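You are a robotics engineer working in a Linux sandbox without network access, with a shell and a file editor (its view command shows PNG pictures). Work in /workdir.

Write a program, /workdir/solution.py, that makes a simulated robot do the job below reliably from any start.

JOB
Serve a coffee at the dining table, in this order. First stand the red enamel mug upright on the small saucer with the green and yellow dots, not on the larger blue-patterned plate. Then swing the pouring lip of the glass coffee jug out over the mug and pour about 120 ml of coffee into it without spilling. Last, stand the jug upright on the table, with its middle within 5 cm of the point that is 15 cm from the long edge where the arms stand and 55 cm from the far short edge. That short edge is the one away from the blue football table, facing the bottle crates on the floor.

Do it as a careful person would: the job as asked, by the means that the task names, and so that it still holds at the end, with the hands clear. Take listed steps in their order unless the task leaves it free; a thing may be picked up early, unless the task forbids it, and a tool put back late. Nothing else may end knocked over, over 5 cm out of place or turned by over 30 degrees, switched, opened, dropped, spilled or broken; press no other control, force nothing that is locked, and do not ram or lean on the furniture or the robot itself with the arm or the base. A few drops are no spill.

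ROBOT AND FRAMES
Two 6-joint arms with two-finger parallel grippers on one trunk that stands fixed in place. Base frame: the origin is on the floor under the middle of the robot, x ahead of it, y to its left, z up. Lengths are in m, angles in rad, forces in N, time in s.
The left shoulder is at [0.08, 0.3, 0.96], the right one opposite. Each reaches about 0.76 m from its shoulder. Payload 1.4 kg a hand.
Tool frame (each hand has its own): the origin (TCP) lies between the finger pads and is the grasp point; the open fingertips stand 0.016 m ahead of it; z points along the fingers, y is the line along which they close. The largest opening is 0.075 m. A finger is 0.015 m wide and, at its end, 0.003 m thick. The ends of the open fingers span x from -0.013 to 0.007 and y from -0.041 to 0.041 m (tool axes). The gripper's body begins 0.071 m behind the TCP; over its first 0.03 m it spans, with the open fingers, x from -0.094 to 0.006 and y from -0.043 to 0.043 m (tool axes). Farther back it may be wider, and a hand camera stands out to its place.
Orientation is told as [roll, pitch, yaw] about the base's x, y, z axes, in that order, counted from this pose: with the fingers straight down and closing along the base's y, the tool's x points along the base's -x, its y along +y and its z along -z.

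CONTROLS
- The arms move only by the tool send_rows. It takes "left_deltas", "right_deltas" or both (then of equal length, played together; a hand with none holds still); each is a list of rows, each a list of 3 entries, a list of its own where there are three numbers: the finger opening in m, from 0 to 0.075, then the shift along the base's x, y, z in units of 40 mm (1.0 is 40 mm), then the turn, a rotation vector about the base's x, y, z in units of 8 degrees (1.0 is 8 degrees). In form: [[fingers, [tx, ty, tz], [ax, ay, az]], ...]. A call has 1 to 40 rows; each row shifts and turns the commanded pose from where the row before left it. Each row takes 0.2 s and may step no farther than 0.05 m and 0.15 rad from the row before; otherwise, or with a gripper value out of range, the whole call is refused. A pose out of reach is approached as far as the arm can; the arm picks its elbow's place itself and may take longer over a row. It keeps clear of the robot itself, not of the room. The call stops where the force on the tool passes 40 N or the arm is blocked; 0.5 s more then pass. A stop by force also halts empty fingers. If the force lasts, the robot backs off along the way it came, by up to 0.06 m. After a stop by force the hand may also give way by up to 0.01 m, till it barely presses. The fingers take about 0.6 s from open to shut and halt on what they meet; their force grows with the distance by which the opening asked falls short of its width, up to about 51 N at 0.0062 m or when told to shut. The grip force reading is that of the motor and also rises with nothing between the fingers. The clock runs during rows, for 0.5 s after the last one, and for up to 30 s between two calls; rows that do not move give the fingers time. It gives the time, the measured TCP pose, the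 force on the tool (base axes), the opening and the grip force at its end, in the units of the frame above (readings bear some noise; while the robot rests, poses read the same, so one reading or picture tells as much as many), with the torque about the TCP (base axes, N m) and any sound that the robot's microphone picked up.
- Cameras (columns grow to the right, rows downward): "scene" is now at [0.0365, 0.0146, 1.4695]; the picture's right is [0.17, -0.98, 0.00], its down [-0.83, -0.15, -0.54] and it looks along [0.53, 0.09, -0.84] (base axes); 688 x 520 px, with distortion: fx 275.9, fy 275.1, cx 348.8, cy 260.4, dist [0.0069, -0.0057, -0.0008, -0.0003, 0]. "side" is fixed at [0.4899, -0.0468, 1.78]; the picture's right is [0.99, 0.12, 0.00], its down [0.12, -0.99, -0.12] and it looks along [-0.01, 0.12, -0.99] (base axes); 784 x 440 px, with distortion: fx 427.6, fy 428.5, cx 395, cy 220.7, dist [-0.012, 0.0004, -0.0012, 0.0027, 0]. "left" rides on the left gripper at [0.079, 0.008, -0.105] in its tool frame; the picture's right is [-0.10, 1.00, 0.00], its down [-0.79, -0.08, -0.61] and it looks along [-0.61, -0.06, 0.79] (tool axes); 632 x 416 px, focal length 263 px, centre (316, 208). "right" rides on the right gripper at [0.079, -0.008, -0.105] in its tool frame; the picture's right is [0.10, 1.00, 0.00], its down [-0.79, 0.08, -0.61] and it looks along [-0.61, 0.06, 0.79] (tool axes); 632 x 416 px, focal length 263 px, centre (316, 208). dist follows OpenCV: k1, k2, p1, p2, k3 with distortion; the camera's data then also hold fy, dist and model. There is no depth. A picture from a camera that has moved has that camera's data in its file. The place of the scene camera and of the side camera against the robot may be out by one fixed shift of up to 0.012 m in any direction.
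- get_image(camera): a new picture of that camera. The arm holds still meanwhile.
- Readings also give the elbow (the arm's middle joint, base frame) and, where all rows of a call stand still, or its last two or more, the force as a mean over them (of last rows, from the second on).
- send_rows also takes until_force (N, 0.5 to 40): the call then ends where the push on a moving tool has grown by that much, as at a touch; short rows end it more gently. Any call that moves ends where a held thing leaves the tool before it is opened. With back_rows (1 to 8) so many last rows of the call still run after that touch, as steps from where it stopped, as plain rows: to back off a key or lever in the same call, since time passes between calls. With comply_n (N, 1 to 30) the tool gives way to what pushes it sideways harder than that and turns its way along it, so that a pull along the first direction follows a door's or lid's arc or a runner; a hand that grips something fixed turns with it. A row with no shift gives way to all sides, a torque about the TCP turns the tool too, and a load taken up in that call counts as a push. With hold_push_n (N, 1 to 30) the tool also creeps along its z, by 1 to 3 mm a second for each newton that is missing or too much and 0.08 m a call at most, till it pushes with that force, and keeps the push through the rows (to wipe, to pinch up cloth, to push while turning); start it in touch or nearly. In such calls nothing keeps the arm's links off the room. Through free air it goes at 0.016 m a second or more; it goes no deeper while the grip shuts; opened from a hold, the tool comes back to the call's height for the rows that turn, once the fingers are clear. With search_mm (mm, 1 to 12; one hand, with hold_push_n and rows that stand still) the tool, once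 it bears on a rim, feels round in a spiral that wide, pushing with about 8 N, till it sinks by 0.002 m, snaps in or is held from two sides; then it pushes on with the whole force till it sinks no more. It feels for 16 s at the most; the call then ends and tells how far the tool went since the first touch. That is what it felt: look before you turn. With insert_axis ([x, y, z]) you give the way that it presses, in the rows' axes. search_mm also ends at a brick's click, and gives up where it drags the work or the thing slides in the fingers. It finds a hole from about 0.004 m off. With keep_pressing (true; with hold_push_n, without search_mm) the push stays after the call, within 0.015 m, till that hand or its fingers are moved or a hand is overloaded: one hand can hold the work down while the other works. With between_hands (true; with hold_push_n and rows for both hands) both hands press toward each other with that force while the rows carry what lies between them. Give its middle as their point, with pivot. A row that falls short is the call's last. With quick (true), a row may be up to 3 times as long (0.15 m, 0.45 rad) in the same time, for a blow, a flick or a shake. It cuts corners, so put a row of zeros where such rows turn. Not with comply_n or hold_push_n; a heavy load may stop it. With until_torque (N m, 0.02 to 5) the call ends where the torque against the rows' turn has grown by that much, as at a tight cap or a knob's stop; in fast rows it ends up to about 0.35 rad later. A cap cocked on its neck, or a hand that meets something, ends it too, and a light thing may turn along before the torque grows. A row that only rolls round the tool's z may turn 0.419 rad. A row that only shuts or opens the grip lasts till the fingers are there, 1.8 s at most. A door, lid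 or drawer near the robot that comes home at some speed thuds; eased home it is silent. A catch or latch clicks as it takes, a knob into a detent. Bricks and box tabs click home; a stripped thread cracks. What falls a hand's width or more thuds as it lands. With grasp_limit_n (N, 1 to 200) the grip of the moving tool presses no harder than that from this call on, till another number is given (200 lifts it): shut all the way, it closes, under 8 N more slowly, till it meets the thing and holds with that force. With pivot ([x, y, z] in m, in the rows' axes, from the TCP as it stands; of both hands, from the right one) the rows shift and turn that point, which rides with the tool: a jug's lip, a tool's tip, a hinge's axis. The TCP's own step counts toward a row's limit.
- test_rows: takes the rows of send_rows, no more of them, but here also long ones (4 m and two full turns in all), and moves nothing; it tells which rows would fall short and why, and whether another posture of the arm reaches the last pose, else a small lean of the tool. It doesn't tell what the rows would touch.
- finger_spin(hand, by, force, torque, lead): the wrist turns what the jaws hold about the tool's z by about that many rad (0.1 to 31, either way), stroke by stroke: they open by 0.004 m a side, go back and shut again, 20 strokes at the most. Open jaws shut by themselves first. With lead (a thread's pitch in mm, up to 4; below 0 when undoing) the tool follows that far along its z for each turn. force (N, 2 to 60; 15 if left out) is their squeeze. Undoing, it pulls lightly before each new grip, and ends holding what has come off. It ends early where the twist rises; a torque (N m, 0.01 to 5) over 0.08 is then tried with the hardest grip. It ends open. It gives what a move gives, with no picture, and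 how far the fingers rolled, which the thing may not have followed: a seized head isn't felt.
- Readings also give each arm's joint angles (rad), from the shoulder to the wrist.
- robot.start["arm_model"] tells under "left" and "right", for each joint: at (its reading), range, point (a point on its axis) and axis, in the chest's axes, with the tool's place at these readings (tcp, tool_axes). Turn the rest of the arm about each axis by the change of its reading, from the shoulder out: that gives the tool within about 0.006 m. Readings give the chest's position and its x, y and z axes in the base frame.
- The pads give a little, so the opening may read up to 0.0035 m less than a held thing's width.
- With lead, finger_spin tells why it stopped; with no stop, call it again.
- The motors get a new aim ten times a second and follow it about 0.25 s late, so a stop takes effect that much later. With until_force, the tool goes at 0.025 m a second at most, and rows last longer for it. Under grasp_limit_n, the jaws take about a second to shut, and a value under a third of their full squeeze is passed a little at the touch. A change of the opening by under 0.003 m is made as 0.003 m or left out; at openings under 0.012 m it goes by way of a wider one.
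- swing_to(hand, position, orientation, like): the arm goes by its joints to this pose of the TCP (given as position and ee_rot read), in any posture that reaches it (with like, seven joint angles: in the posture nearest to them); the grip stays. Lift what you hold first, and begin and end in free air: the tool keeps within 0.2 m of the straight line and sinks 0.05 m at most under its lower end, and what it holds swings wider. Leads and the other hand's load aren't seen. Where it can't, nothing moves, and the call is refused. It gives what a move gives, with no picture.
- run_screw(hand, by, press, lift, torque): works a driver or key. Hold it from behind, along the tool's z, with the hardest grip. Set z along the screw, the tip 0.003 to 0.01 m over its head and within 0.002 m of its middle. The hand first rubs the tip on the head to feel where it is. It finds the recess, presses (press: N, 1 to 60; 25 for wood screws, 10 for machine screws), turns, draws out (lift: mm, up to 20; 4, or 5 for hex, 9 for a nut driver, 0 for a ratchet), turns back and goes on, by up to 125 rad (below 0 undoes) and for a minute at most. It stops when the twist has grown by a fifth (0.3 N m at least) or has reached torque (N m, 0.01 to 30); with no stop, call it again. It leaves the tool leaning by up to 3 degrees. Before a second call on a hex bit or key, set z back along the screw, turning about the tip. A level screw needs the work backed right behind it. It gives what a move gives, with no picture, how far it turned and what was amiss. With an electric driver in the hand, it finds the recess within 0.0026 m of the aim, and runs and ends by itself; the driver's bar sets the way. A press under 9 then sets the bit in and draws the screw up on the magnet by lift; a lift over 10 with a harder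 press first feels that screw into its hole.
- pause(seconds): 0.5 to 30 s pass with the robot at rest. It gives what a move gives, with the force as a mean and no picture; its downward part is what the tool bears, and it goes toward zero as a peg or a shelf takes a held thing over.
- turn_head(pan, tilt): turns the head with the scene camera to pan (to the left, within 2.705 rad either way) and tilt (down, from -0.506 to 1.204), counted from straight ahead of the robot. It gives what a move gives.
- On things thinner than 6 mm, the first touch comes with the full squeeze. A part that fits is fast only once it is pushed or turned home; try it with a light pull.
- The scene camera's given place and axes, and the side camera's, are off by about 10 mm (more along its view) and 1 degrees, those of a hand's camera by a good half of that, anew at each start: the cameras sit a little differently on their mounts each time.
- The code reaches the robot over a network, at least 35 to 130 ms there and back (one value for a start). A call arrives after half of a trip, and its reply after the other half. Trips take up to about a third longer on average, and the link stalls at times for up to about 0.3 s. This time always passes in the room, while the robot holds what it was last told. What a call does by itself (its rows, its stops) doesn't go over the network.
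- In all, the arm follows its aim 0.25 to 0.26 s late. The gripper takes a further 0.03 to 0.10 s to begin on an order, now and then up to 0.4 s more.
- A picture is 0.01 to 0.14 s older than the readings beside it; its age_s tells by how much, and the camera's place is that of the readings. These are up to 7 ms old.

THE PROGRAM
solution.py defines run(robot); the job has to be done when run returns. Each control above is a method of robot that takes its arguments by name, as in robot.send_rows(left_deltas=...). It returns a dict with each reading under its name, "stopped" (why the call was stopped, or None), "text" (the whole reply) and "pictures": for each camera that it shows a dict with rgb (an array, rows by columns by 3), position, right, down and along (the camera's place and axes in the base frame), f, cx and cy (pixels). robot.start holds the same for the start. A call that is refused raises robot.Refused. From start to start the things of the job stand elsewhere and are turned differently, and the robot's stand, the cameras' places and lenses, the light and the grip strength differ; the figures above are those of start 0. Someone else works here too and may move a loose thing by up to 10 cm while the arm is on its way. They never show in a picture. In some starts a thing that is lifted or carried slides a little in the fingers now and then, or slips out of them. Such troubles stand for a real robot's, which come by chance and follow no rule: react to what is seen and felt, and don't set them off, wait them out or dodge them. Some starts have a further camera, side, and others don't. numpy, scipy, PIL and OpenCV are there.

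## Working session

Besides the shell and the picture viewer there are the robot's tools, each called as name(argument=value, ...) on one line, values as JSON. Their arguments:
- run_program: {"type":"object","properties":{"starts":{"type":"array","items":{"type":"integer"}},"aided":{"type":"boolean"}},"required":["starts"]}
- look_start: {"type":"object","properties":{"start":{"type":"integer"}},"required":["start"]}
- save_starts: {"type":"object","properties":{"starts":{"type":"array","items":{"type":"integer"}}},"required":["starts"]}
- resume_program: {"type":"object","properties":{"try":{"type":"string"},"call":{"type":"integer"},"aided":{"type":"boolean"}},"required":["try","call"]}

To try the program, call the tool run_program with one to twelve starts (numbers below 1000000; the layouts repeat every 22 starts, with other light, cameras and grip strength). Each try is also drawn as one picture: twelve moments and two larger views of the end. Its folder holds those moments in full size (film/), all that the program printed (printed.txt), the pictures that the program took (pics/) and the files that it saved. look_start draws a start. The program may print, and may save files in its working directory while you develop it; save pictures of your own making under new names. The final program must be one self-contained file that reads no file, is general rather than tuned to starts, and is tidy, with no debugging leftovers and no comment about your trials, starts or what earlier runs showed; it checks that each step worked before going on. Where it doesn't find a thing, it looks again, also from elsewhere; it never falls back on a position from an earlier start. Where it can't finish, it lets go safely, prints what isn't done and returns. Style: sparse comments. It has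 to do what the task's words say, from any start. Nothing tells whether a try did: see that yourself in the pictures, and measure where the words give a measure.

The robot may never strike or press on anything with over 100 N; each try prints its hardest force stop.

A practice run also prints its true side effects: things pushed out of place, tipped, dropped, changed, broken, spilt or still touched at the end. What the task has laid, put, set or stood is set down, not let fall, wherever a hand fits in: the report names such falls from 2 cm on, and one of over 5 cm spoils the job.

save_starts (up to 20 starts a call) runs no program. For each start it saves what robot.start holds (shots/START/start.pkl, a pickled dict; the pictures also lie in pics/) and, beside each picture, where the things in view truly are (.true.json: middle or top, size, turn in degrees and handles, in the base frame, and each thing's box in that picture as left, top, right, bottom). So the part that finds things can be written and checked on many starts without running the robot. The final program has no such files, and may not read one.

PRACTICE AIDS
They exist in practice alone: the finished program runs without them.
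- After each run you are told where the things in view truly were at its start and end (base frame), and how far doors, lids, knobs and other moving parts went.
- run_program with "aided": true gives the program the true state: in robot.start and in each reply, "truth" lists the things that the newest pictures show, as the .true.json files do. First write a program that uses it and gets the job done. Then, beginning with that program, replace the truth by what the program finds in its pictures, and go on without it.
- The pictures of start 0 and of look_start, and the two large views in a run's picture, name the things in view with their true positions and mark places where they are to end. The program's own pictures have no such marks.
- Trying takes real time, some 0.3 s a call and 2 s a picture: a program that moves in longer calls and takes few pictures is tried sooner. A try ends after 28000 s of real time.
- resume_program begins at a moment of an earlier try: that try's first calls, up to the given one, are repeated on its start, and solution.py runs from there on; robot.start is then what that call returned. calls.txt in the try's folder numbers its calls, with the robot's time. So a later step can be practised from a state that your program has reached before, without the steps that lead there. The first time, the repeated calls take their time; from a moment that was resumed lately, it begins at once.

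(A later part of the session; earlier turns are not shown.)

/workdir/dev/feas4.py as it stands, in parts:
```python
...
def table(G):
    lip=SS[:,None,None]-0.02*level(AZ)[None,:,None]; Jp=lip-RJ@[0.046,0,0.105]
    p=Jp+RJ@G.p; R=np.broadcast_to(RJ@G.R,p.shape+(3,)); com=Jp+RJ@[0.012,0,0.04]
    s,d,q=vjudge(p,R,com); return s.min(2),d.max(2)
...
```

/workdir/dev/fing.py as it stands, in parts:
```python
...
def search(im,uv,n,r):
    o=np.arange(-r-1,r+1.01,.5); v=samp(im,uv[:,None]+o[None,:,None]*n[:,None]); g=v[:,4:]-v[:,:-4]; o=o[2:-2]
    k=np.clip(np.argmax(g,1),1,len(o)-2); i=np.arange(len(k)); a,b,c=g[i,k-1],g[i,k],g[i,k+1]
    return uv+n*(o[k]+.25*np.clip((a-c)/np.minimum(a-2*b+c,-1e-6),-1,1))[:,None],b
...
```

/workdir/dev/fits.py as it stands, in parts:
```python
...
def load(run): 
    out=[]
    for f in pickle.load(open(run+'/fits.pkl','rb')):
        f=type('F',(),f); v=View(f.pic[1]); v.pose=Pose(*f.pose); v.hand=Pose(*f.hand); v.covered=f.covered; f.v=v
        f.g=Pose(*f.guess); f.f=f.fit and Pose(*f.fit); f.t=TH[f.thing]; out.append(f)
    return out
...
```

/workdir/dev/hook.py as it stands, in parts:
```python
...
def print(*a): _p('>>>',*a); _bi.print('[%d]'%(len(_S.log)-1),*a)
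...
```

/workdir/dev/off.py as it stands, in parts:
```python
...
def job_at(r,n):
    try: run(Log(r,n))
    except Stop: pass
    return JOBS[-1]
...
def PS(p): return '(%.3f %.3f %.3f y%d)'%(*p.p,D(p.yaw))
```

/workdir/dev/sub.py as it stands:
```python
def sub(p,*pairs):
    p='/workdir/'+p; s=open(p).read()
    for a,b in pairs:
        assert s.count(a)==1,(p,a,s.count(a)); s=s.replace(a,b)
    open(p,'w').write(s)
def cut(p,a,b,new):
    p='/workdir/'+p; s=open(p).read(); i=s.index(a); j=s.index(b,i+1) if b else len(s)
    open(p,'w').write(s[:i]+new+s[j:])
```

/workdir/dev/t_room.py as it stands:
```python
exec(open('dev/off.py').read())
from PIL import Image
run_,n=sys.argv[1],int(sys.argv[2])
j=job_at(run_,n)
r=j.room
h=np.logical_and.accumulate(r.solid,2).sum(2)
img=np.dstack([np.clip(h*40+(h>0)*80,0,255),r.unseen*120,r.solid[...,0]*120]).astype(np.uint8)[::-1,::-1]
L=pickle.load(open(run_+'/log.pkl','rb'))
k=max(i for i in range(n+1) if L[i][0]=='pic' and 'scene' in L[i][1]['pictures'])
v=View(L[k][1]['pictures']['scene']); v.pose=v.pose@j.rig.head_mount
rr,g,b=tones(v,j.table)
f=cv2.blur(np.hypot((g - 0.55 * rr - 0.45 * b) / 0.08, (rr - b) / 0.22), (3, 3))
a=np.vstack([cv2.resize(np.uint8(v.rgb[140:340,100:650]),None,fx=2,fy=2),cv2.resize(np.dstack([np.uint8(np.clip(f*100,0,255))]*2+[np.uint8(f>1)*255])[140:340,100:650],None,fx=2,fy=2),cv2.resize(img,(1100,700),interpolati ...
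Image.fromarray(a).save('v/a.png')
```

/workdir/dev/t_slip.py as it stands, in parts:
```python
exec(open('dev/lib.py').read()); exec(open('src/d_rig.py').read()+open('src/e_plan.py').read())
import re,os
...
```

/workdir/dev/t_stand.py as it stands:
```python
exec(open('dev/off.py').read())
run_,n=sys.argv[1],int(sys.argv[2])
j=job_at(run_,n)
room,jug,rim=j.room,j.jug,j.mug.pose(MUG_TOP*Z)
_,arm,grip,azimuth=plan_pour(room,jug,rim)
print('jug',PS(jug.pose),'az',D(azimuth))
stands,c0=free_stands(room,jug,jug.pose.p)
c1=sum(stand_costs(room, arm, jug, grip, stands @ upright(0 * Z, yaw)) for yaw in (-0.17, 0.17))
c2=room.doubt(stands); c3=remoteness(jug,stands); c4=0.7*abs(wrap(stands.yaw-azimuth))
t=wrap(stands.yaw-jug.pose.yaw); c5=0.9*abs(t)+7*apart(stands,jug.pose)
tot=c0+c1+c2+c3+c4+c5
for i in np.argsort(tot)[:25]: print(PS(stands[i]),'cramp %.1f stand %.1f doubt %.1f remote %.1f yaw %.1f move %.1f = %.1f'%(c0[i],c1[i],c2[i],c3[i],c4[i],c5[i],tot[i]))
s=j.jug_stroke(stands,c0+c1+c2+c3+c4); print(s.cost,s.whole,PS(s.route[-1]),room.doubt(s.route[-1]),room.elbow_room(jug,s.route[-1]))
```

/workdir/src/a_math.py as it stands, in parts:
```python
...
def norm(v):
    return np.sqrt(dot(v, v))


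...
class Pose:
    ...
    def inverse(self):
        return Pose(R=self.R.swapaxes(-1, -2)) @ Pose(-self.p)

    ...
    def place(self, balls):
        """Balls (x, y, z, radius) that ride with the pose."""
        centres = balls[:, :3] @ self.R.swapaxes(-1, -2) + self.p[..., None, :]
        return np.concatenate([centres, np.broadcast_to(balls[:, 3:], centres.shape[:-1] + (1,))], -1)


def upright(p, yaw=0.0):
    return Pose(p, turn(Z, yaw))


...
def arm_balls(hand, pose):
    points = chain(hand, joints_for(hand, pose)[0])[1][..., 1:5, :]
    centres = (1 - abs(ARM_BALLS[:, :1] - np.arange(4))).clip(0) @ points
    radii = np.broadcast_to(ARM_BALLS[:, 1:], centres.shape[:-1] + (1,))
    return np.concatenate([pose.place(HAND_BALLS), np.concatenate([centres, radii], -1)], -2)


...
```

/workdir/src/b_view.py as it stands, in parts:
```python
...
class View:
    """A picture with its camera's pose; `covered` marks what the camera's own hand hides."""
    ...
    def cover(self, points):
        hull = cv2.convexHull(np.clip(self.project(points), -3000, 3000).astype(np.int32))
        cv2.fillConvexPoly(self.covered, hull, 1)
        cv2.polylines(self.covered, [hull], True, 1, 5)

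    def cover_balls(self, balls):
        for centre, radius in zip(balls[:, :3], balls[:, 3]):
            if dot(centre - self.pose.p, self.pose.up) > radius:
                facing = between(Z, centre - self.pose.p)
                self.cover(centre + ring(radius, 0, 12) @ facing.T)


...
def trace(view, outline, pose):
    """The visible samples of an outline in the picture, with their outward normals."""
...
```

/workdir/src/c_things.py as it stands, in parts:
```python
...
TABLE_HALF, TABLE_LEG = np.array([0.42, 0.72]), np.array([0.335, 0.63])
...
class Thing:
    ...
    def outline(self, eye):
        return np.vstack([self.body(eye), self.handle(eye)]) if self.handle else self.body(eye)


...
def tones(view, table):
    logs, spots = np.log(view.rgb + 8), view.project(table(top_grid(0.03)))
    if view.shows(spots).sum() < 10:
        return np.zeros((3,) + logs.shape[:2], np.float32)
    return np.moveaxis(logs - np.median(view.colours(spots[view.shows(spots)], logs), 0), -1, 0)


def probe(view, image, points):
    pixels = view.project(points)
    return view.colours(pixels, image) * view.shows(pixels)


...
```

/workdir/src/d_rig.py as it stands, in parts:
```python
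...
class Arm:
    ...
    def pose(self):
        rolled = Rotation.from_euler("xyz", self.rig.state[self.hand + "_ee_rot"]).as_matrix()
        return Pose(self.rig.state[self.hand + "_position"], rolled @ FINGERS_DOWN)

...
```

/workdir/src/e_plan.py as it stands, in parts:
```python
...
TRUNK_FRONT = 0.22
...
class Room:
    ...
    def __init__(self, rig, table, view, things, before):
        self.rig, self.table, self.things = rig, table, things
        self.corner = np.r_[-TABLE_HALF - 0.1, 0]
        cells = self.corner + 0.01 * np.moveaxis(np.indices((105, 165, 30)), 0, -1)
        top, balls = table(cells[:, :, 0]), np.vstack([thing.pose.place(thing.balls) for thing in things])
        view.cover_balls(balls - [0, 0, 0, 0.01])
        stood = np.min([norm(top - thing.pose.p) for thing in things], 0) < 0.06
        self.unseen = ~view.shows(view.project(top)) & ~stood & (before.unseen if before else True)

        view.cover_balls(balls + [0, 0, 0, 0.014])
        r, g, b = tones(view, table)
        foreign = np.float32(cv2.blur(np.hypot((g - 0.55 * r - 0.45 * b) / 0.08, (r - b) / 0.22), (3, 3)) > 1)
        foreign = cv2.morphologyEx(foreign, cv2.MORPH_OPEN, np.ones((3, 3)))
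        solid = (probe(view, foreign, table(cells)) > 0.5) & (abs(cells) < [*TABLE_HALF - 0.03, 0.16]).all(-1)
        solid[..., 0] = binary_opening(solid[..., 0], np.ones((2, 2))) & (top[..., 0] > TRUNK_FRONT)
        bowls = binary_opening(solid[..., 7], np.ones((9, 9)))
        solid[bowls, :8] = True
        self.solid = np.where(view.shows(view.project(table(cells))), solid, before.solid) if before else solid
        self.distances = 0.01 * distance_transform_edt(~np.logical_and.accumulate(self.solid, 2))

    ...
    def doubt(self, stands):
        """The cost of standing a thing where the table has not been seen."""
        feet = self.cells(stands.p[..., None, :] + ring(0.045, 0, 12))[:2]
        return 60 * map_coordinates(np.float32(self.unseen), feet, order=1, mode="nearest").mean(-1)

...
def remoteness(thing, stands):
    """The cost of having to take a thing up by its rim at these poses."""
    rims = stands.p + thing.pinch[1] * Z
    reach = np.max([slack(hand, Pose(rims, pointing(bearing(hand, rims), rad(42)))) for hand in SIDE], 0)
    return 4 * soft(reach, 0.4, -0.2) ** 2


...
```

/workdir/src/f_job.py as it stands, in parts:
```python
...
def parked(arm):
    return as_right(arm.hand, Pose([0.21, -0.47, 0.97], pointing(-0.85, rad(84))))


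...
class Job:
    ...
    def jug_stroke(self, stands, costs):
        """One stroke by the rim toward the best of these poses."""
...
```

```bash
cd /workdir && cat > dev/t_margin.py <<'EOF'
exec(open('dev/off.py').read())
import re
res={m:[] for m in (0.0,0.004,0.008,0.014)}
for r in sorted(glob.glob('runs/06[457]_*')):
    L=pickle.load(open(r+'/log.pkl','rb')); tr=open(r+'/trace.txt').read()
    T={}
    for k,d in L:
        for t in d.get('truth',[]) or []: T.setdefault(t['name']+str(np.round(t.get('centre',[0]),1)),t)
    others=np.array([t['centre'] for t in T.values() if t['name'] not in('enamel mug','painted saucer','coffee jug','dining table') and 'centre' in t])
    j=job_at(r,13+0) if 0 else None
    m=re.search(r'\[(\d+) \d+s\] survey',tr); n=int(m.group(1))
    try: j=job_at(r,n)
    except Exception as e: print(r,e); continue
    if not j.room: continue
    for m in re.finditer(r'\[(\d+) \d+s\] survey mug\((.*?)\) saucer\((.*?)\) jug\((.*?)\)',tr):
        n=int(m.group(1))
        for th,s in zip(j.things,m.groups()[1:]):
            s=s.split(); th.pose=upright([float(x) for x in s[:3]],rad(float(s[3][1:])))
        if L[n][0]!='pic': continue
        for mg in res:
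            v=View(L[n][1]['pictures']['scene']); v.pose=v.pose@j.rig.head_mount
            for a in j.rig.arms: v.cover_balls(arm_balls(a.hand,parked(a))+[0,0,0,0.015])
            balls=np.vstack([t.pose.place(t.balls) for t in j.things]); v.cover_balls(balls+[0,0,0,mg])
            rr,g,b=tones(v,j.table)
            f=np.float32(cv2.blur(np.hypot((g-0.55*rr-0.45*b)/0.08,(rr-b)/0.22),(3,3))>1); f=cv2.morphologyEx(f,cv2.MORPH_OPEN,np.ones((3,3)))
            cells=j.room.corner+0.01*np.moveaxis(np.indices((105,165,1)),0,-1)[:,:,0]; top=j.table(cells)
            solid=(probe(v,f,top)>0.5)&(abs(cells[...,:2])<TABLE_HALF-0.03).all(-1); solid=binary_opening(solid,np.ones((2,2)))&(top[...,0]>TRUNK_FRONT)
            p=top[solid]; near=np.array([norm((p-t.pose.p)[:,:2]) for t in j.things]); d=norm((p[:,None]-others[None])[...,:2]).min(1)
            bad=(near.min(0)<0.17)&(d>0.11)
            res[mg].append((r[5:],n,int(bad.sum()),np.bincount(near.argmin(0)[bad],minlength=3)))
for mg,v in res.items():
    print(mg,len(v),sum(x[2]>0 for x in v),sum(x[3] for x in v),[(x[0],x[1],x[2]) for x in v if x[2]>0][:8])
EOF
time python dev/t_margin.py 2>&1 | tail -12
```

```text
0.0 182 75 [ 23 606 243] [('064_start52', 13, 12), ('064_start53', 13, 16), ('064_start53', 18, 16), ('064_start53', 48, 4), ('064_start53', 69, 4), ('064_start53', 90, 4), ('064_start53', 114, 8), ('064_start53', 150, 4)]
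0.004 182 70 [ 11 348 235] [('064_start52', 13, 8), ('064_start53', 13, 10), ('064_start53', 18, 10), ('064_start53', 48, 4), ('064_start53', 69, 4), ('064_start53', 90, 4), ('064_start53', 114, 8), ('064_start53', 150, 4)]
0.008 182 40 [ 11  71 227] [('064_start53', 13, 4), ('064_start53', 18, 4), ('064_start53', 48, 4), ('064_start53', 69, 4), ('064_start53', 90, 4), ('064_start53', 114, 8), ('064_start53', 150, 4), ('064_start55', 13, 6)]
0.014 182 25 [ 10   0 214] [('064_start53', 13, 4), ('064_start53', 18, 4), ('064_start53', 48, 4), ('064_start53', 69, 4), ('064_start53', 114, 8), ('064_start53', 150, 4), ('064_start59', 57, 2), ('064_start59', 80, 1)]
real	2m39.366s
user	2m26.794s
sys	0m13.949s
```

```bash
cd /workdir && sed -e "s/res={m:\[\] for m in (0.0,0.004,0.008,0.014)}/res={m:[] for m in (1.0,1.08)}/" -e "s/balls=np.vstack(\[t.pose.place(t.balls) for t in j.things\]); v.cover_balls(balls+\[0,0,0,mg\])/[v.cover(t.pose(t.outline(t.pose.inverse(v.pose.p))[:,0]*[mg,mg,1])) for t in j.things]/" dev/t_margin.py > dev/t_margin2.py && time python dev/t_margin2.py 2>&1 | tail -3
```

```text
1.0 182 28 [ 11   0 270] [('064_start53', 13, 4), ('064_start53', 18, 4), ('064_start53', 48, 4), ('064_start53', 69, 4), ('064_start53', 90, 4), ('064_start53', 114, 8), ('064_start53', 150, 8), ('064_start59', 57, 2)]
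1.08 182 28 [ 11   0 247] [('064_start53', 13, 4), ('064_start53', 18, 4), ('064_start53', 48, 4), ('064_start53', 69, 4), ('064_start53', 90, 4), ('064_start53', 114, 8), ('064_start53', 150, 4), ('064_start59', 57, 2)]
real	3m4.280s
user	2m45.385s
sys	0m16.234s
```

```bash
cd /workdir && python - <<'EOF'
exec(open('dev/sub.py').read())
sub('src/e_plan.py',('''        top, balls = table(cells[:, :, 0]), np.vstack([thing.pose.place(thing.balls) for thing in things])
        view.cover_balls(balls - [0, 0, 0, 0.01])
''','''        top = table(cells[:, :, 0])
        for thing in things:
            view.cover(thing.pose(thing.outline(thing.pose.inverse(view.pose.p))[:, 0]))
'''),('''        view.cover_balls(balls + [0, 0, 0, 0.014])
''',''))
EOF
python dev/t_stand.py runs/068_start86 43 > /tmp/o.txt; head -12 /tmp/o.txt; tail -1 /tmp/o.txt; python dev/t_room.py runs/068_start86 43
```

```text
jug (0.438 -0.459 0.760 y-99) az 54
(0.558 -0.380 0.760 y90) cramp 0.0 stand 9.0 doubt 1.2 remote 0.0 yaw 0.4 move 3.7 = 14.4
(0.437 -0.699 0.760 y50) cramp 1.5 stand 0.7 doubt 19.1 remote 0.0 yaw 0.0 move 4.0 = 25.4
(0.437 -0.699 0.760 y-30) cramp 1.5 stand 5.0 doubt 19.1 remote 0.0 yaw 1.0 move 2.8 = 29.4
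(0.558 -0.460 0.760 y80) cramp 0.8 stand 3.4 doubt 25.1 remote 0.0 yaw 0.3 move 3.7 = 33.3
(0.407 -0.699 0.760 y50) cramp 1.4 stand 2.1 doubt 28.1 remote 0.0 yaw 0.0 move 4.0 = 35.7
(0.407 -0.699 0.760 y-40) cramp 1.4 stand 6.6 doubt 28.1 remote 0.0 yaw 1.1 move 2.6 = 39.9
(0.528 -0.460 0.760 y80) cramp 0.0 stand 14.2 doubt 27.4 remote 0.0 yaw 0.3 move 3.4 = 45.4
(0.406 -0.739 0.760 y-40) cramp 1.4 stand 2.4 doubt 41.5 remote 0.0 yaw 1.1 move 2.9 = 49.4
(0.406 -0.739 0.760 y50) cramp 1.4 stand 2.4 doubt 41.5 remote 0.0 yaw 0.0 move 4.3 = 49.6
(0.406 -0.739 0.760 y40) cramp 1.4 stand 2.5 doubt 41.5 remote 0.0 yaw 0.2 move 4.2 = 49.8
(0.406 -0.739 0.760 y-30) cramp 1.4 stand 4.9 doubt 41.5 remote 0.0 yaw 1.0 move 3.1 = 51.9
21.086365206210623 False (0.437 -0.451 0.760 y-116) 0.4009685 0.04082443943063261
```

View /workdir/v/a.png

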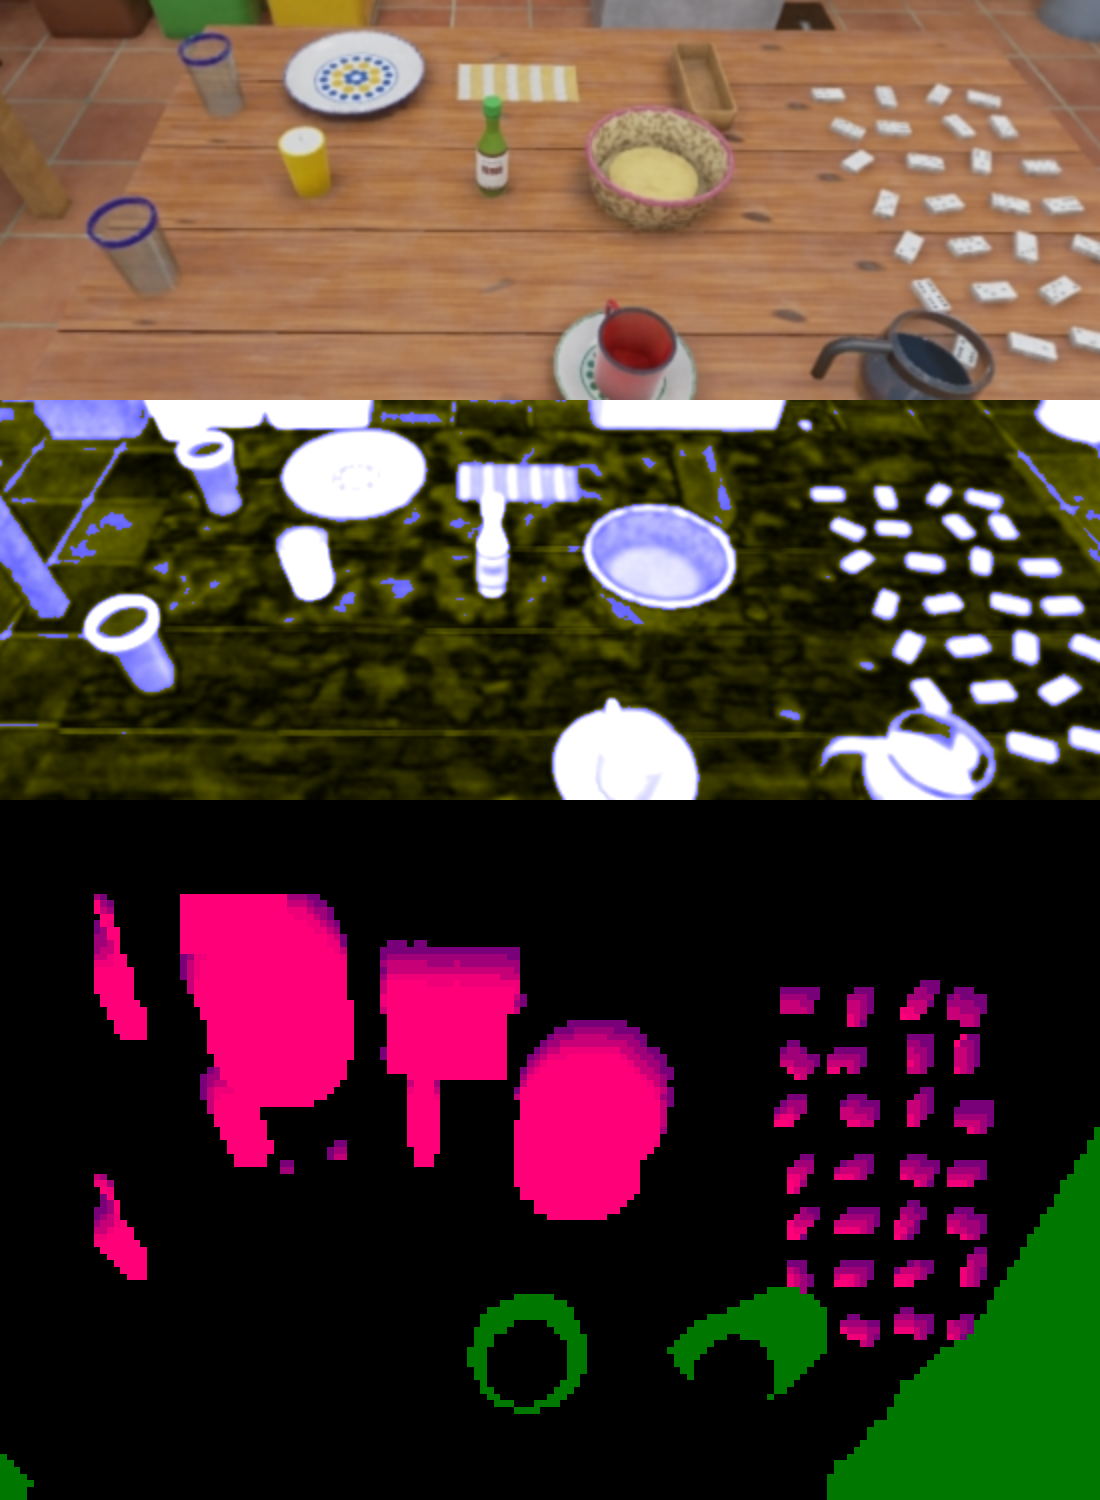

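```bash
cd /workdir && python - <<'EOF'
exec(open('dev/sub.py').read())
sub('src/e_plan.py',('''            view.cover(thing.pose(thing.outline(thing.pose.inverse(view.pose.p))[:, 0]))
''','''            for part in filter(None, (thing.body, thing.handle)):
                view.cover(thing.pose(part(thing.pose.inverse(view.pose.p))[:, 0]))
'''))
EOF
cat >> dev/t_stand.py <<'EOF'
import types
_ps=plan_stroke
def plan_stroke(room,thing,routes,costs):
    for k in range(6):
        s=_ps(room,thing,routes[k:k+1],costs[k:k+1]); print(k,'%.1f'%costs[k],PS(routes[k,5]),PS(routes[k,-1]),'->%.1f'%s.cost,len(s.route.p),room.doubt(routes[k]).round(),remoteness(thing,routes[k]).round(1).max())
j.jug_stroke(stands,c0+c1+c2+c3+c4)
EOF
python dev/t_stand.py runs/068_start86 43 > /tmp/o.txt; head -6 /tmp/o.txt; tail -7 /tmp/o.txt
```

```text
jug (0.438 -0.459 0.760 y-99) az 54
(0.558 -0.380 0.760 y90) cramp 0.0 stand 9.0 doubt 1.2 remote 0.0 yaw 0.4 move 3.7 = 14.4
(0.437 -0.699 0.760 y50) cramp 1.5 stand 0.7 doubt 19.1 remote 0.0 yaw 0.0 move 4.0 = 25.4
(0.437 -0.699 0.760 y-30) cramp 1.5 stand 5.0 doubt 19.1 remote 0.0 yaw 1.0 move 2.8 = 29.4
(0.558 -0.460 0.760 y80) cramp 0.8 stand 3.4 doubt 22.8 remote 0.0 yaw 0.3 move 3.7 = 31.0
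(0.407 -0.699 0.760 y50) cramp 1.4 stand 2.1 doubt 28.1 remote 0.0 yaw 0.0 move 4.0 = 35.7
20.536761861094647 False (0.558 -0.388 0.760 y107) 3.6818342 0.04195608351888122
0 14.4 (0.498 -0.419 0.760 y176) (0.558 -0.380 0.760 y90) ->27.0 2 [ 0.  7. 22. 27. 24. 18. 12. 20. 20. 12.  1.] 0.0
1 14.6 (0.498 -0.419 0.760 y-4) (0.558 -0.380 0.760 y90) ->27.3 2 [ 0.  7. 22. 27. 24. 18. 12. 20. 20. 12.  1.] 0.0
2 14.7 (0.538 -0.420 0.760 y176) (0.558 -0.380 0.760 y90) ->20.5 10 [ 0. 22. 31. 20. 18. 22. 15. 13.  8.  4.  1.] 0.0
3 14.7 (0.458 -0.419 0.760 y176) (0.558 -0.380 0.760 y90) ->21.1 2 [ 0.  0.  2.  7. 14. 20. 19. 13. 20. 18.  1.] 0.0
4 15.0 (0.538 -0.420 0.760 y-4) (0.558 -0.380 0.760 y90) ->20.6 10 [ 0. 22. 31. 20. 18. 22. 15. 13.  8.  4.  1.] 0.0
5 15.0 (0.458 -0.419 0.760 y-4) (0.558 -0.380 0.760 y90) ->21.4 2 [ 0.  0.  2.  7. 14. 20. 19. 13. 20. 18.  1.] 0.0
```

```bash
cd /workdir && ./mk dev/hook.py
```

```text
(no output)
```

run_program(starts=[88,89,90,91,92,93,94,95,96,97,98,108], aided=true)

```text
start 88: the program ran to its end; ended at 273 s after 138 calls; force stops 0; side effects: none; picture: runs/069_start88/film.png
truly, at the start (base frame, m): enamel mug middle [0.479, 0.267, 0.799], turned -42.0 degrees; painted saucer middle [0.509, 0.034, 0.772], turned -30.0 degrees; coffee jug middle [0.663, -0.167, 0.812], turned -56.0 degrees; dining table top [0.813, 0.177, 0.76], turned 45.0 degrees; green chilli sauce bottle middle [0.558, 0.388, 0.837], turned -45.0 degrees; citronella candle middle [0.495, 0.495, 0.802], turned 45.0 degrees; blue-rimmed glass middle [0.251, 0.491, 0.818], turned 55.0 degrees; palm basket middle [0.721, 0.226, 0.796], turned 45.0 degrees; tostada middle [0.721, 0.225, 0.783], turned -135.0 degrees; tostada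 middle [0.72, 0.225, 0.779], turned 45.0 degrees; tostada middle [0.72, 0.226, 0.771], turned -99.0 degrees
truly, at the end (base frame, m): enamel mug middle [0.499, 0.016, 0.807], turned -115.0 degrees; painted saucer middle [0.509, 0.034, 0.772], turned -30.0 degrees; coffee jug middle [0.737, -0.152, 0.812], turned -31.0 degrees; dining table top [0.813, 0.177, 0.76], turned 45.0 degrees; blue-rimmed glass middle [0.251, 0.491, 0.818], turned 55.0 degrees; citronella candle middle [0.495, 0.495, 0.802], turned 45.0 degrees; green chilli sauce bottle middle [0.558, 0.388, 0.837], turned -45.0 degrees; blue-rimmed glass middle [0.499, 0.739, 0.818], turned -136.0 degrees
[31] the left arm fell short with its load
[54] the left arm fell short with its load
[138] END cpu 46 ml [0, 71] 122

start 89: the program ran to its end; ended at 343 s after 165 calls; force stops 0; side effects: none; picture: runs/069_start89/film.png
truly, at the start (base frame, m): enamel mug middle [0.534, 0.272, 0.799], turned 64.0 degrees; painted saucer middle [0.551, 0.085, 0.772], turned -96.0 degrees; coffee jug middle [0.558, -0.121, 0.812], turned -1.0 degrees; dining table top [0.9, -0.05, 0.76], turned 0.0 degrees; four-six domino middle [0.623, -0.425, 0.765], turned 146.0 degrees; blank-one domino middle [0.628, -0.506, 0.765], turned -111.0 degrees; six-six domino middle [0.702, -0.414, 0.765], turned -169.0 degrees; one-three domino middle [0.71, -0.498, 0.765], turned 95.0 degrees; green chilli sauce bottle middle [0.781, 0.28, 0.837], turned -90.0 degrees; one-two domino middle [0.636, -0.586, 0.765], turned 72.0 degrees; blank-two domino middle [0.785, -0.418, 0.765], turned 143.0 degrees; blue-rimmed glass middle [0.725, 0.57, 0.818], turned 10.0 degrees; two-five domino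 middle [0.713, -0.583, 0.765], turned 116.0 degrees
truly, at the end (base frame, m): enamel mug middle [0.559, 0.083, 0.807], turned 9.0 degrees; painted saucer middle [0.551, 0.085, 0.772], turned -96.0 degrees; coffee jug middle [0.788, -0.225, 0.812], turned -47.0 degrees; dining table top [0.9, -0.05, 0.76], turned 0.0 degrees; four-six domino middle [0.623, -0.425, 0.765], turned 146.0 degrees
[89] the lip is not where the arm should have it
[111] the load has slipped in the right hand
[152] the right arm fell short with its load
[157] the load has slipped in the right hand
[159] no hand can move the jug by its rim
[160] no hand can move the jug by its rim
[161] no hand can move the jug by its rim
[162] no hand can move the jug by its rim
[163] no hand can move the jug by its rim
[164] no hand can move the jug by its rim
[165] no hand can move the jug by its rim
[165] Not done: the coffee is not poured
[165] Not done: the jug is not in its place
[165] END cpu 69 ml [] 0

start 90: the program ran to its end; ended at 366 s after 183 calls; force stops 0; side effects: coffee maker jug tipped; spilled 283 ml or g; something was spilt; picture: runs/069_start90/film.png
truly, at the start (base frame, m): enamel mug middle [0.516, 0.253, 0.799], turned -177.0 degrees; painted saucer middle [0.576, -0.089, 0.772], turned -133.0 degrees; coffee jug middle [0.666, -0.274, 0.812], turned -89.0 degrees; dining table top [0.85, -0.15, 0.76], turned 0.0 degrees; four-six domino middle [0.573, -0.525, 0.765], turned 146.0 degrees; blue-rimmed glass middle [0.675, 0.47, 0.818], turned 10.0 degrees; six-six domino middle [0.652, -0.514, 0.765], turned -169.0 degrees; blank-one domino middle [0.578, -0.606, 0.765], turned -111.0 degrees; one-three domino middle [0.66, -0.598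, 0.765], turned 95.0 degrees; blank-two domino middle [0.735, -0.518, 0.765], turned 143.0 degrees; one-two domino middle [0.586, -0.686, 0.765], turned 72.0 degrees
truly, at the end (base frame, m): enamel mug middle [0.557, -0.097, 0.807], turned -180.0 degrees; painted saucer middle [0.576, -0.089, 0.772], turned -133.0 degrees; coffee jug middle [0.68, -0.351, 0.805], turned -112.0 degrees; dining table top [0.85, -0.15, 0.76], turned 0.0 degrees; four-six domino middle [0.573, -0.525, 0.765], turned 146.0 degrees; blank-one domino middle [0.578, -0.606, 0.765], turned -111.0 degrees
[82] the jug is not where it was expected
[93] the saucer is not to be seen on the table
[104] the saucer is not to be seen on the table
[115] the saucer is not to be seen on the table
[126] the saucer is not to be seen on the table
[136] the saucer is not to be seen on the table
[147] the saucer is not to be seen on the table
[158] the saucer is not to be seen on the table
[172] the saucer is not to be seen on the table
[183] the saucer is not to be seen on the table
[183] Not done: the coffee is not poured
[183] Not done: the jug is not in its place
[183] END cpu 142 ml [] 0

start 91: the program ran to its end; ended at 200 s after 99 calls; force stops 0; side effects: none; picture: runs/069_start91/film.png
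truly, at the start (base frame, m): enamel mug middle [0.653, 0.267, 0.799], turned 140.0 degrees; painted saucer middle [0.543, -0.04, 0.772], turned 166.0 degrees; coffee jug middle [0.5, -0.261, 0.812], turned -151.0 degrees; dining table top [0.85, -0.15, 0.76], turned 0.0 degrees; four-six domino middle [0.573, -0.525, 0.765], turned 146.0 degrees; blue-rimmed glass middle [0.675, 0.47, 0.818], turned 10.0 degrees; six-six domino middle [0.652, -0.514, 0.765], turned -169.0 degrees; blank-one domino middle [0.578, -0.606, 0.765], turned -111.0 degrees; one-three domino middle [0.66, -0.598, 0.765], turned 95.0 degrees; blank-two domino middle [0.735, -0.518, 0.765], turned 143.0 degrees; one-two domino middle [0.586, -0.686, 0.765], turned 72.0 degrees
truly, at the end (base frame, m): enamel mug middle [0.522, -0.042, 0.807], turned 165.0 degrees; painted saucer middle [0.543, -0.04, 0.772], turned 167.0 degrees; coffee jug middle [0.57, -0.32, 0.812], turned -79.0 degrees; dining table top [0.85, -0.15, 0.76], turned 0.0 degrees; four-six domino middle [0.573, -0.525, 0.765], turned 146.0 degrees; blank-one domino middle [0.578, -0.606, 0.765], turned -111.0 degrees
[99] END cpu 33 ml [0, 63] 124

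start 92: the program ran to its end; ended at 320 s after 143 calls; force stops 0; side effects: none; picture: runs/069_start92/film.png
truly, at the start (base frame, m): enamel mug middle [0.631, 0.414, 0.799], turned -62.0 degrees; painted saucer middle [0.533, 0.186, 0.772], turned -159.0 degrees; coffee jug middle [0.682, -0.104, 0.812], turned 77.0 degrees; dining table top [0.85, 0.0, 0.76], turned 0.0 degrees; four-six domino middle [0.573, -0.375, 0.765], turned 146.0 degrees; blank-one domino middle [0.578, -0.456, 0.765], turned -111.0 degrees; six-six domino middle [0.652, -0.364, 0.765], turned -169.0 degrees; one-three domino middle [0.66, -0.448, 0.765], turned 95.0 degrees; one-two domino middle [0.586, -0.536, 0.765], turned 72.0 degrees; blank-two domino middle [0.735, -0.368, 0.765], turned 143.0 degrees; two-five domino middle [0.663, -0.533, 0.765], turned 116.0 degrees; two-six domino middle [0.575, -0.618, 0.765], turned 58.0 degrees; three-four domino middle [0.736, -0.45, 0.765], turned 100.0 degrees; blue-rimmed glass middle [0.675, 0.62, 0.818], turned 10.0 degrees; blank-three domino middle [0.735, -0.527, 0.765], turned 155.0 degrees; three-three domino middle [0.814, -0.367, 0.765], turned 149.0 degrees
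truly, at the end (base frame, m): enamel mug middle [0.546, 0.173, 0.807], turned -8.0 degrees; painted saucer middle [0.533, 0.186, 0.772], turned -159.0 degrees; coffee jug middle [0.562, -0.152, 0.812], turned -145.0 degrees; dining table top [0.85, 0.0, 0.76], turned 0.0 degrees; blank-one domino middle [0.578, -0.456, 0.765], turned -111.0 degrees; four-six domino middle [0.573, -0.375, 0.765], turned 146.0 degrees; one-two domino middle [0.586, -0.536, 0.765], turned 72.0 degrees; two-six domino middle [0.575, -0.618, 0.765], turned 58.0 degrees
[83] the load has slipped in the left hand
[104] the left arm fell short with its load
[143] END cpu 46 ml [0, 90] 121

start 93: the program ran to its end; ended at 246 s after 133 calls; force stops 0; side effects: none; picture: runs/069_start93/film.png
truly, at the start (base frame, m): enamel mug middle [0.539, 0.303, 0.799], turned -49.0 degrees; painted saucer middle [0.556, 0.112, 0.772], turned -117.0 degrees; coffee jug middle [0.627, -0.161, 0.812], turned 55.0 degrees; dining table top [0.9, -0.05, 0.76], turned 0.0 degrees; blank-one domino middle [0.628, -0.506, 0.765], turned -111.0 degrees; six-six domino middle [0.702, -0.414, 0.765], turned -169.0 degrees; green chilli sauce bottle middle [0.777, 0.28, 0.837], turned -90.0 degrees; one-two domino middle [0.636, -0.586, 0.765], turned 72.0 degrees; blank-two domino middle [0.785, -0.418, 0.765], turned 143.0 degrees; blue-rimmed glass middle [0.725, 0.57, 0.818], turned 10.0 degrees; two-six domino middle [0.625, -0.668, 0.765], turned 58.0 degrees
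truly, at the end (base frame, m): enamel mug middle [0.569, 0.099, 0.807], turned -9.0 degrees; painted saucer middle [0.556, 0.112, 0.772], turned -117.0 degrees; coffee jug middle [0.602, -0.242, 0.812], turned -72.0 degrees; dining table top [0.9, -0.05, 0.76], turned 0.0 degrees
[56] the right arm stopped: stopped in row 15 (right hand): the held thing left the tool; the commanded pose is now the measured one
[109] the grip on the jug is not sound
[133] END cpu 43 ml [0, 79] 114

start 94: the program ran to its end; ended at 225 s after 117 calls; force stops 0; side effects: none; picture: runs/069_start94/film.png
truly, at the start (base frame, m): enamel mug middle [0.62, 0.31, 0.799], turned 22.0 degrees; painted saucer middle [0.525, 0.087, 0.772], turned 150.0 degrees; coffee jug middle [0.556, -0.18, 0.812], turned 146.0 degrees; dining table top [0.85, -0.1, 0.76], turned 0.0 degrees; four-six domino middle [0.573, -0.475, 0.765], turned 146.0 degrees; six-six domino middle [0.652, -0.464, 0.765], turned -169.0 degrees; blank-one domino middle [0.578, -0.556, 0.765], turned -111.0 degrees; blue-rimmed glass middle [0.675, 0.52, 0.818], turned 10.0 degrees; one-three domino middle [0.66, -0.548, 0.765], turned 95.0 degrees; blank-two domino middle [0.735, -0.468, 0.765], turned 143.0 degrees; one-two domino middle [0.586, -0.636, 0.765], turned 72.0 degrees; three-four domino middle [0.736, -0.55, 0.765], turned 100.0 degrees; two-five domino middle [0.663, -0.633, 0.765], turned 116.0 degrees
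truly, at the end (base frame, m): enamel mug middle [0.541, 0.083, 0.807], turned 11.0 degrees; painted saucer middle [0.525, 0.087, 0.772], turned 150.0 degrees; coffee jug middle [0.576, -0.279, 0.812], turned 19.0 degrees; dining table top [0.85, -0.1, 0.76], turned 0.0 degrees; four-six domino middle [0.573, -0.475, 0.765], turned 146.0 degrees; blank-one domino middle [0.578, -0.556, 0.765], turned -111.0 degrees
[117] END cpu 37 ml [0, 62] 114

start 95: the program ran to its end; ended at 220 s after 114 calls; force stops 0; side effects: none; picture: runs/069_start95/film.png
truly, at the start (base frame, m): enamel mug middle [0.528, 0.284, 0.799], turned -92.0 degrees; painted saucer middle [0.553, 0.043, 0.772], turned -14.0 degrees; coffee jug middle [0.616, -0.261, 0.812], turned -128.0 degrees; dining table top [0.9, -0.15, 0.76], turned 0.0 degrees; four-six domino middle [0.623, -0.525, 0.765], turned 146.0 degrees; blue-rimmed glass middle [0.725, 0.47, 0.818], turned 10.0 degrees; six-six domino middle [0.702, -0.514, 0.765], turned -169.0 degrees; blank-one domino middle [0.628, -0.606, 0.765], turned -111.0 degrees; green chilli sauce bottle middle [0.781, 0.18, 0.837], turned -90.0 degrees; one-three domino middle [0.71, -0.598, 0.765], turned 95.0 degrees
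truly, at the end (base frame, m): enamel mug middle [0.535, 0.034, 0.807], turned -173.0 degrees; painted saucer middle [0.553, 0.043, 0.772], turned -14.0 degrees; coffee jug middle [0.635, -0.321, 0.812], turned 25.0 degrees; dining table top [0.9, -0.15, 0.76], turned 0.0 degrees
[114] END cpu 38 ml [0, 64] 121

start 96: the program ran to its end; ended at 208 s after 100 calls; force stops 0; side effects: none; picture: runs/069_start96/film.png
truly, at the start (base frame, m): enamel mug middle [0.587, 0.212, 0.799], turned -11.0 degrees; painted saucer middle [0.563, -0.061, 0.772], turned -148.0 degrees; coffee jug middle [0.612, -0.357, 0.812], turned -116.0 degrees; dining table top [0.9, -0.15, 0.76], turned 0.0 degrees; four-six domino middle [0.623, -0.525, 0.765], turned 146.0 degrees; blue-rimmed glass middle [0.725, 0.47, 0.818], turned 10.0 degrees; six-six domino middle [0.702, -0.514, 0.765], turned -169.0 degrees; blank-one domino middle [0.628, -0.606, 0.765], turned -111.0 degrees; one-three domino middle [0.71, -0.598, 0.765], turned 95.0 degrees
truly, at the end (base frame, m): enamel mug middle [0.58, -0.074, 0.807], turned -14.0 degrees; painted saucer middle [0.563, -0.061, 0.772], turned -148.0 degrees; coffee jug middle [0.6, -0.317, 0.812], turned -80.0 degrees; dining table top [0.9, -0.15, 0.76], turned 0.0 degrees
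[18] the mug is not where it was expected
[100] END cpu 35 ml [0, 60] 126

start 97: the program ran to its end; ended at 231 s after 118 calls; force stops 0; side effects: none; picture: runs/069_start97/film.png
truly, at the start (base frame, m): enamel mug middle [0.576, 0.41, 0.799], turned 51.0 degrees; painted saucer middle [0.564, 0.112, 0.772], turned 138.0 degrees; coffee jug middle [0.668, -0.151, 0.812], turned 46.0 degrees; dining table top [0.9, 0.05, 0.76], turned 0.0 degrees; four-six domino middle [0.623, -0.325, 0.765], turned 146.0 degrees; blank-one domino middle [0.628, -0.406, 0.765], turned -111.0 degrees; one-two domino middle [0.636, -0.486, 0.765], turned 72.0 degrees; six-six domino middle [0.702, -0.314, 0.765], turned -169.0 degrees; one-three domino middle [0.71, -0.398, 0.765], turned 95.0 degrees; two-six domino middle [0.625, -0.568, 0.765], turned 58.0 degrees; two-five domino middle [0.713, -0.483, 0.765], turned 116.0 degrees; blank-two domino middle [0.785, -0.318, 0.765], turned 143.0 degrees; three-four domino middle [0.786, -0.4, 0.765], turned 100.0 degrees; two-two domino middle [0.716, -0.577, 0.765], turned -17.0 degrees; blank-three domino middle [0.785, -0.477, 0.765], turned 155.0 degrees
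truly, at the end (base frame, m): enamel mug middle [0.575, 0.107, 0.807], turned 6.0 degrees; painted saucer middle [0.564, 0.112, 0.772], turned 138.0 degrees; coffee jug middle [0.611, -0.113, 0.812], turned -146.0 degrees; dining table top [0.9, 0.05, 0.76], turned 0.0 degrees
[118] END cpu 40 ml [0, 80, 110] 121

start 98: the program ran to its end; ended at 196 s after 99 calls; force stops 0; side effects: none; picture: runs/069_start98/film.png
truly, at the start (base frame, m): enamel mug middle [0.643, 0.286, 0.799], turned -29.0 degrees; painted saucer middle [0.544, 0.082, 0.772], turned 98.0 degrees; coffee jug middle [0.593, -0.212, 0.812], turned 74.0 degrees; four-six domino middle [0.623, -0.525, 0.765], turned 146.0 degrees; blue-rimmed glass middle [0.725, 0.47, 0.818], turned 10.0 degrees; six-six domino middle [0.702, -0.514, 0.765], turned -169.0 degrees; blank-one domino middle [0.628, -0.606, 0.765], turned -111.0 degrees; one-three domino middle [0.71, -0.598, 0.765], turned 95.0 degrees
truly, at the end (base frame, m): enamel mug middle [0.555, 0.071, 0.807], turned -11.0 degrees; painted saucer middle [0.544, 0.082, 0.772], turned 98.0 degrees; coffee jug middle [0.644, -0.328, 0.812], turned 17.0 degrees; dining table top [0.9, -0.15, 0.76], turned 0.0 degrees
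[99] END cpu 34 ml [0, 74] 116

start 108: the program ran to its end; ended at 299 s after 157 calls; force stops 0; side effects: none; picture: runs/069_start108/film.png
truly, at the start (base frame, m): enamel mug middle [0.522, -0.006, 0.799], turned -1.0 degrees; painted saucer middle [0.486, -0.161, 0.772], turned 69.0 degrees; coffee jug middle [0.467, -0.447, 0.812], turned 173.0 degrees; dining table top [0.8, -0.2, 0.76], turned 0.0 degrees; blue-rimmed glass middle [0.625, 0.42, 0.818], turned 10.0 degrees; four-six domino middle [0.523, -0.575, 0.765], turned 146.0 degrees; six-six domino middle [0.602, -0.564, 0.765], turned -169.0 degrees; blank-one domino middle [0.528, -0.656, 0.765], turned -111.0 degrees; blank-two domino middle [0.685, -0.568, 0.765], turned 143.0 degrees; citronella candle middle [0.8, 0.25, 0.802], turned 0.0 degrees; palm basket middle [0.8, -0.239, 0.796], turned 0.0 degrees; tostada middle [0.8, -0.239, 0.783], turned -180.0 degrees; tostada middle [0.8, -0.239, 0.779], turned 0.0 degrees; tostada middle [0.8, -0.239, 0.775], turned 36.0 degrees; tostada middle [0.8, -0.239, 0.771], turned -144.0 degrees; one-three domino middle [0.61, -0.648, 0.765], turned 95.0 degrees
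truly, at the end (base frame, m): enamel mug middle [0.497, -0.157, 0.807], turned -2.0 degrees; painted saucer middle [0.486, -0.161, 0.772], turned 69.0 degrees; coffee jug middle [0.534, -0.374, 0.812], turned -11.0 degrees; dining table top [0.8, -0.2, 0.76], turned 0.0 degrees; four-six domino middle [0.523, -0.575, 0.765], turned 146.0 degrees; blank-one domino middle [0.528, -0.656, 0.765], turned -111.0 degrees
[57] the right arm stopped: stopped in row 12 (right hand): the held thing left the tool; the commanded pose is now the measured one
[157] END cpu 56 ml [0, 92] 113
```

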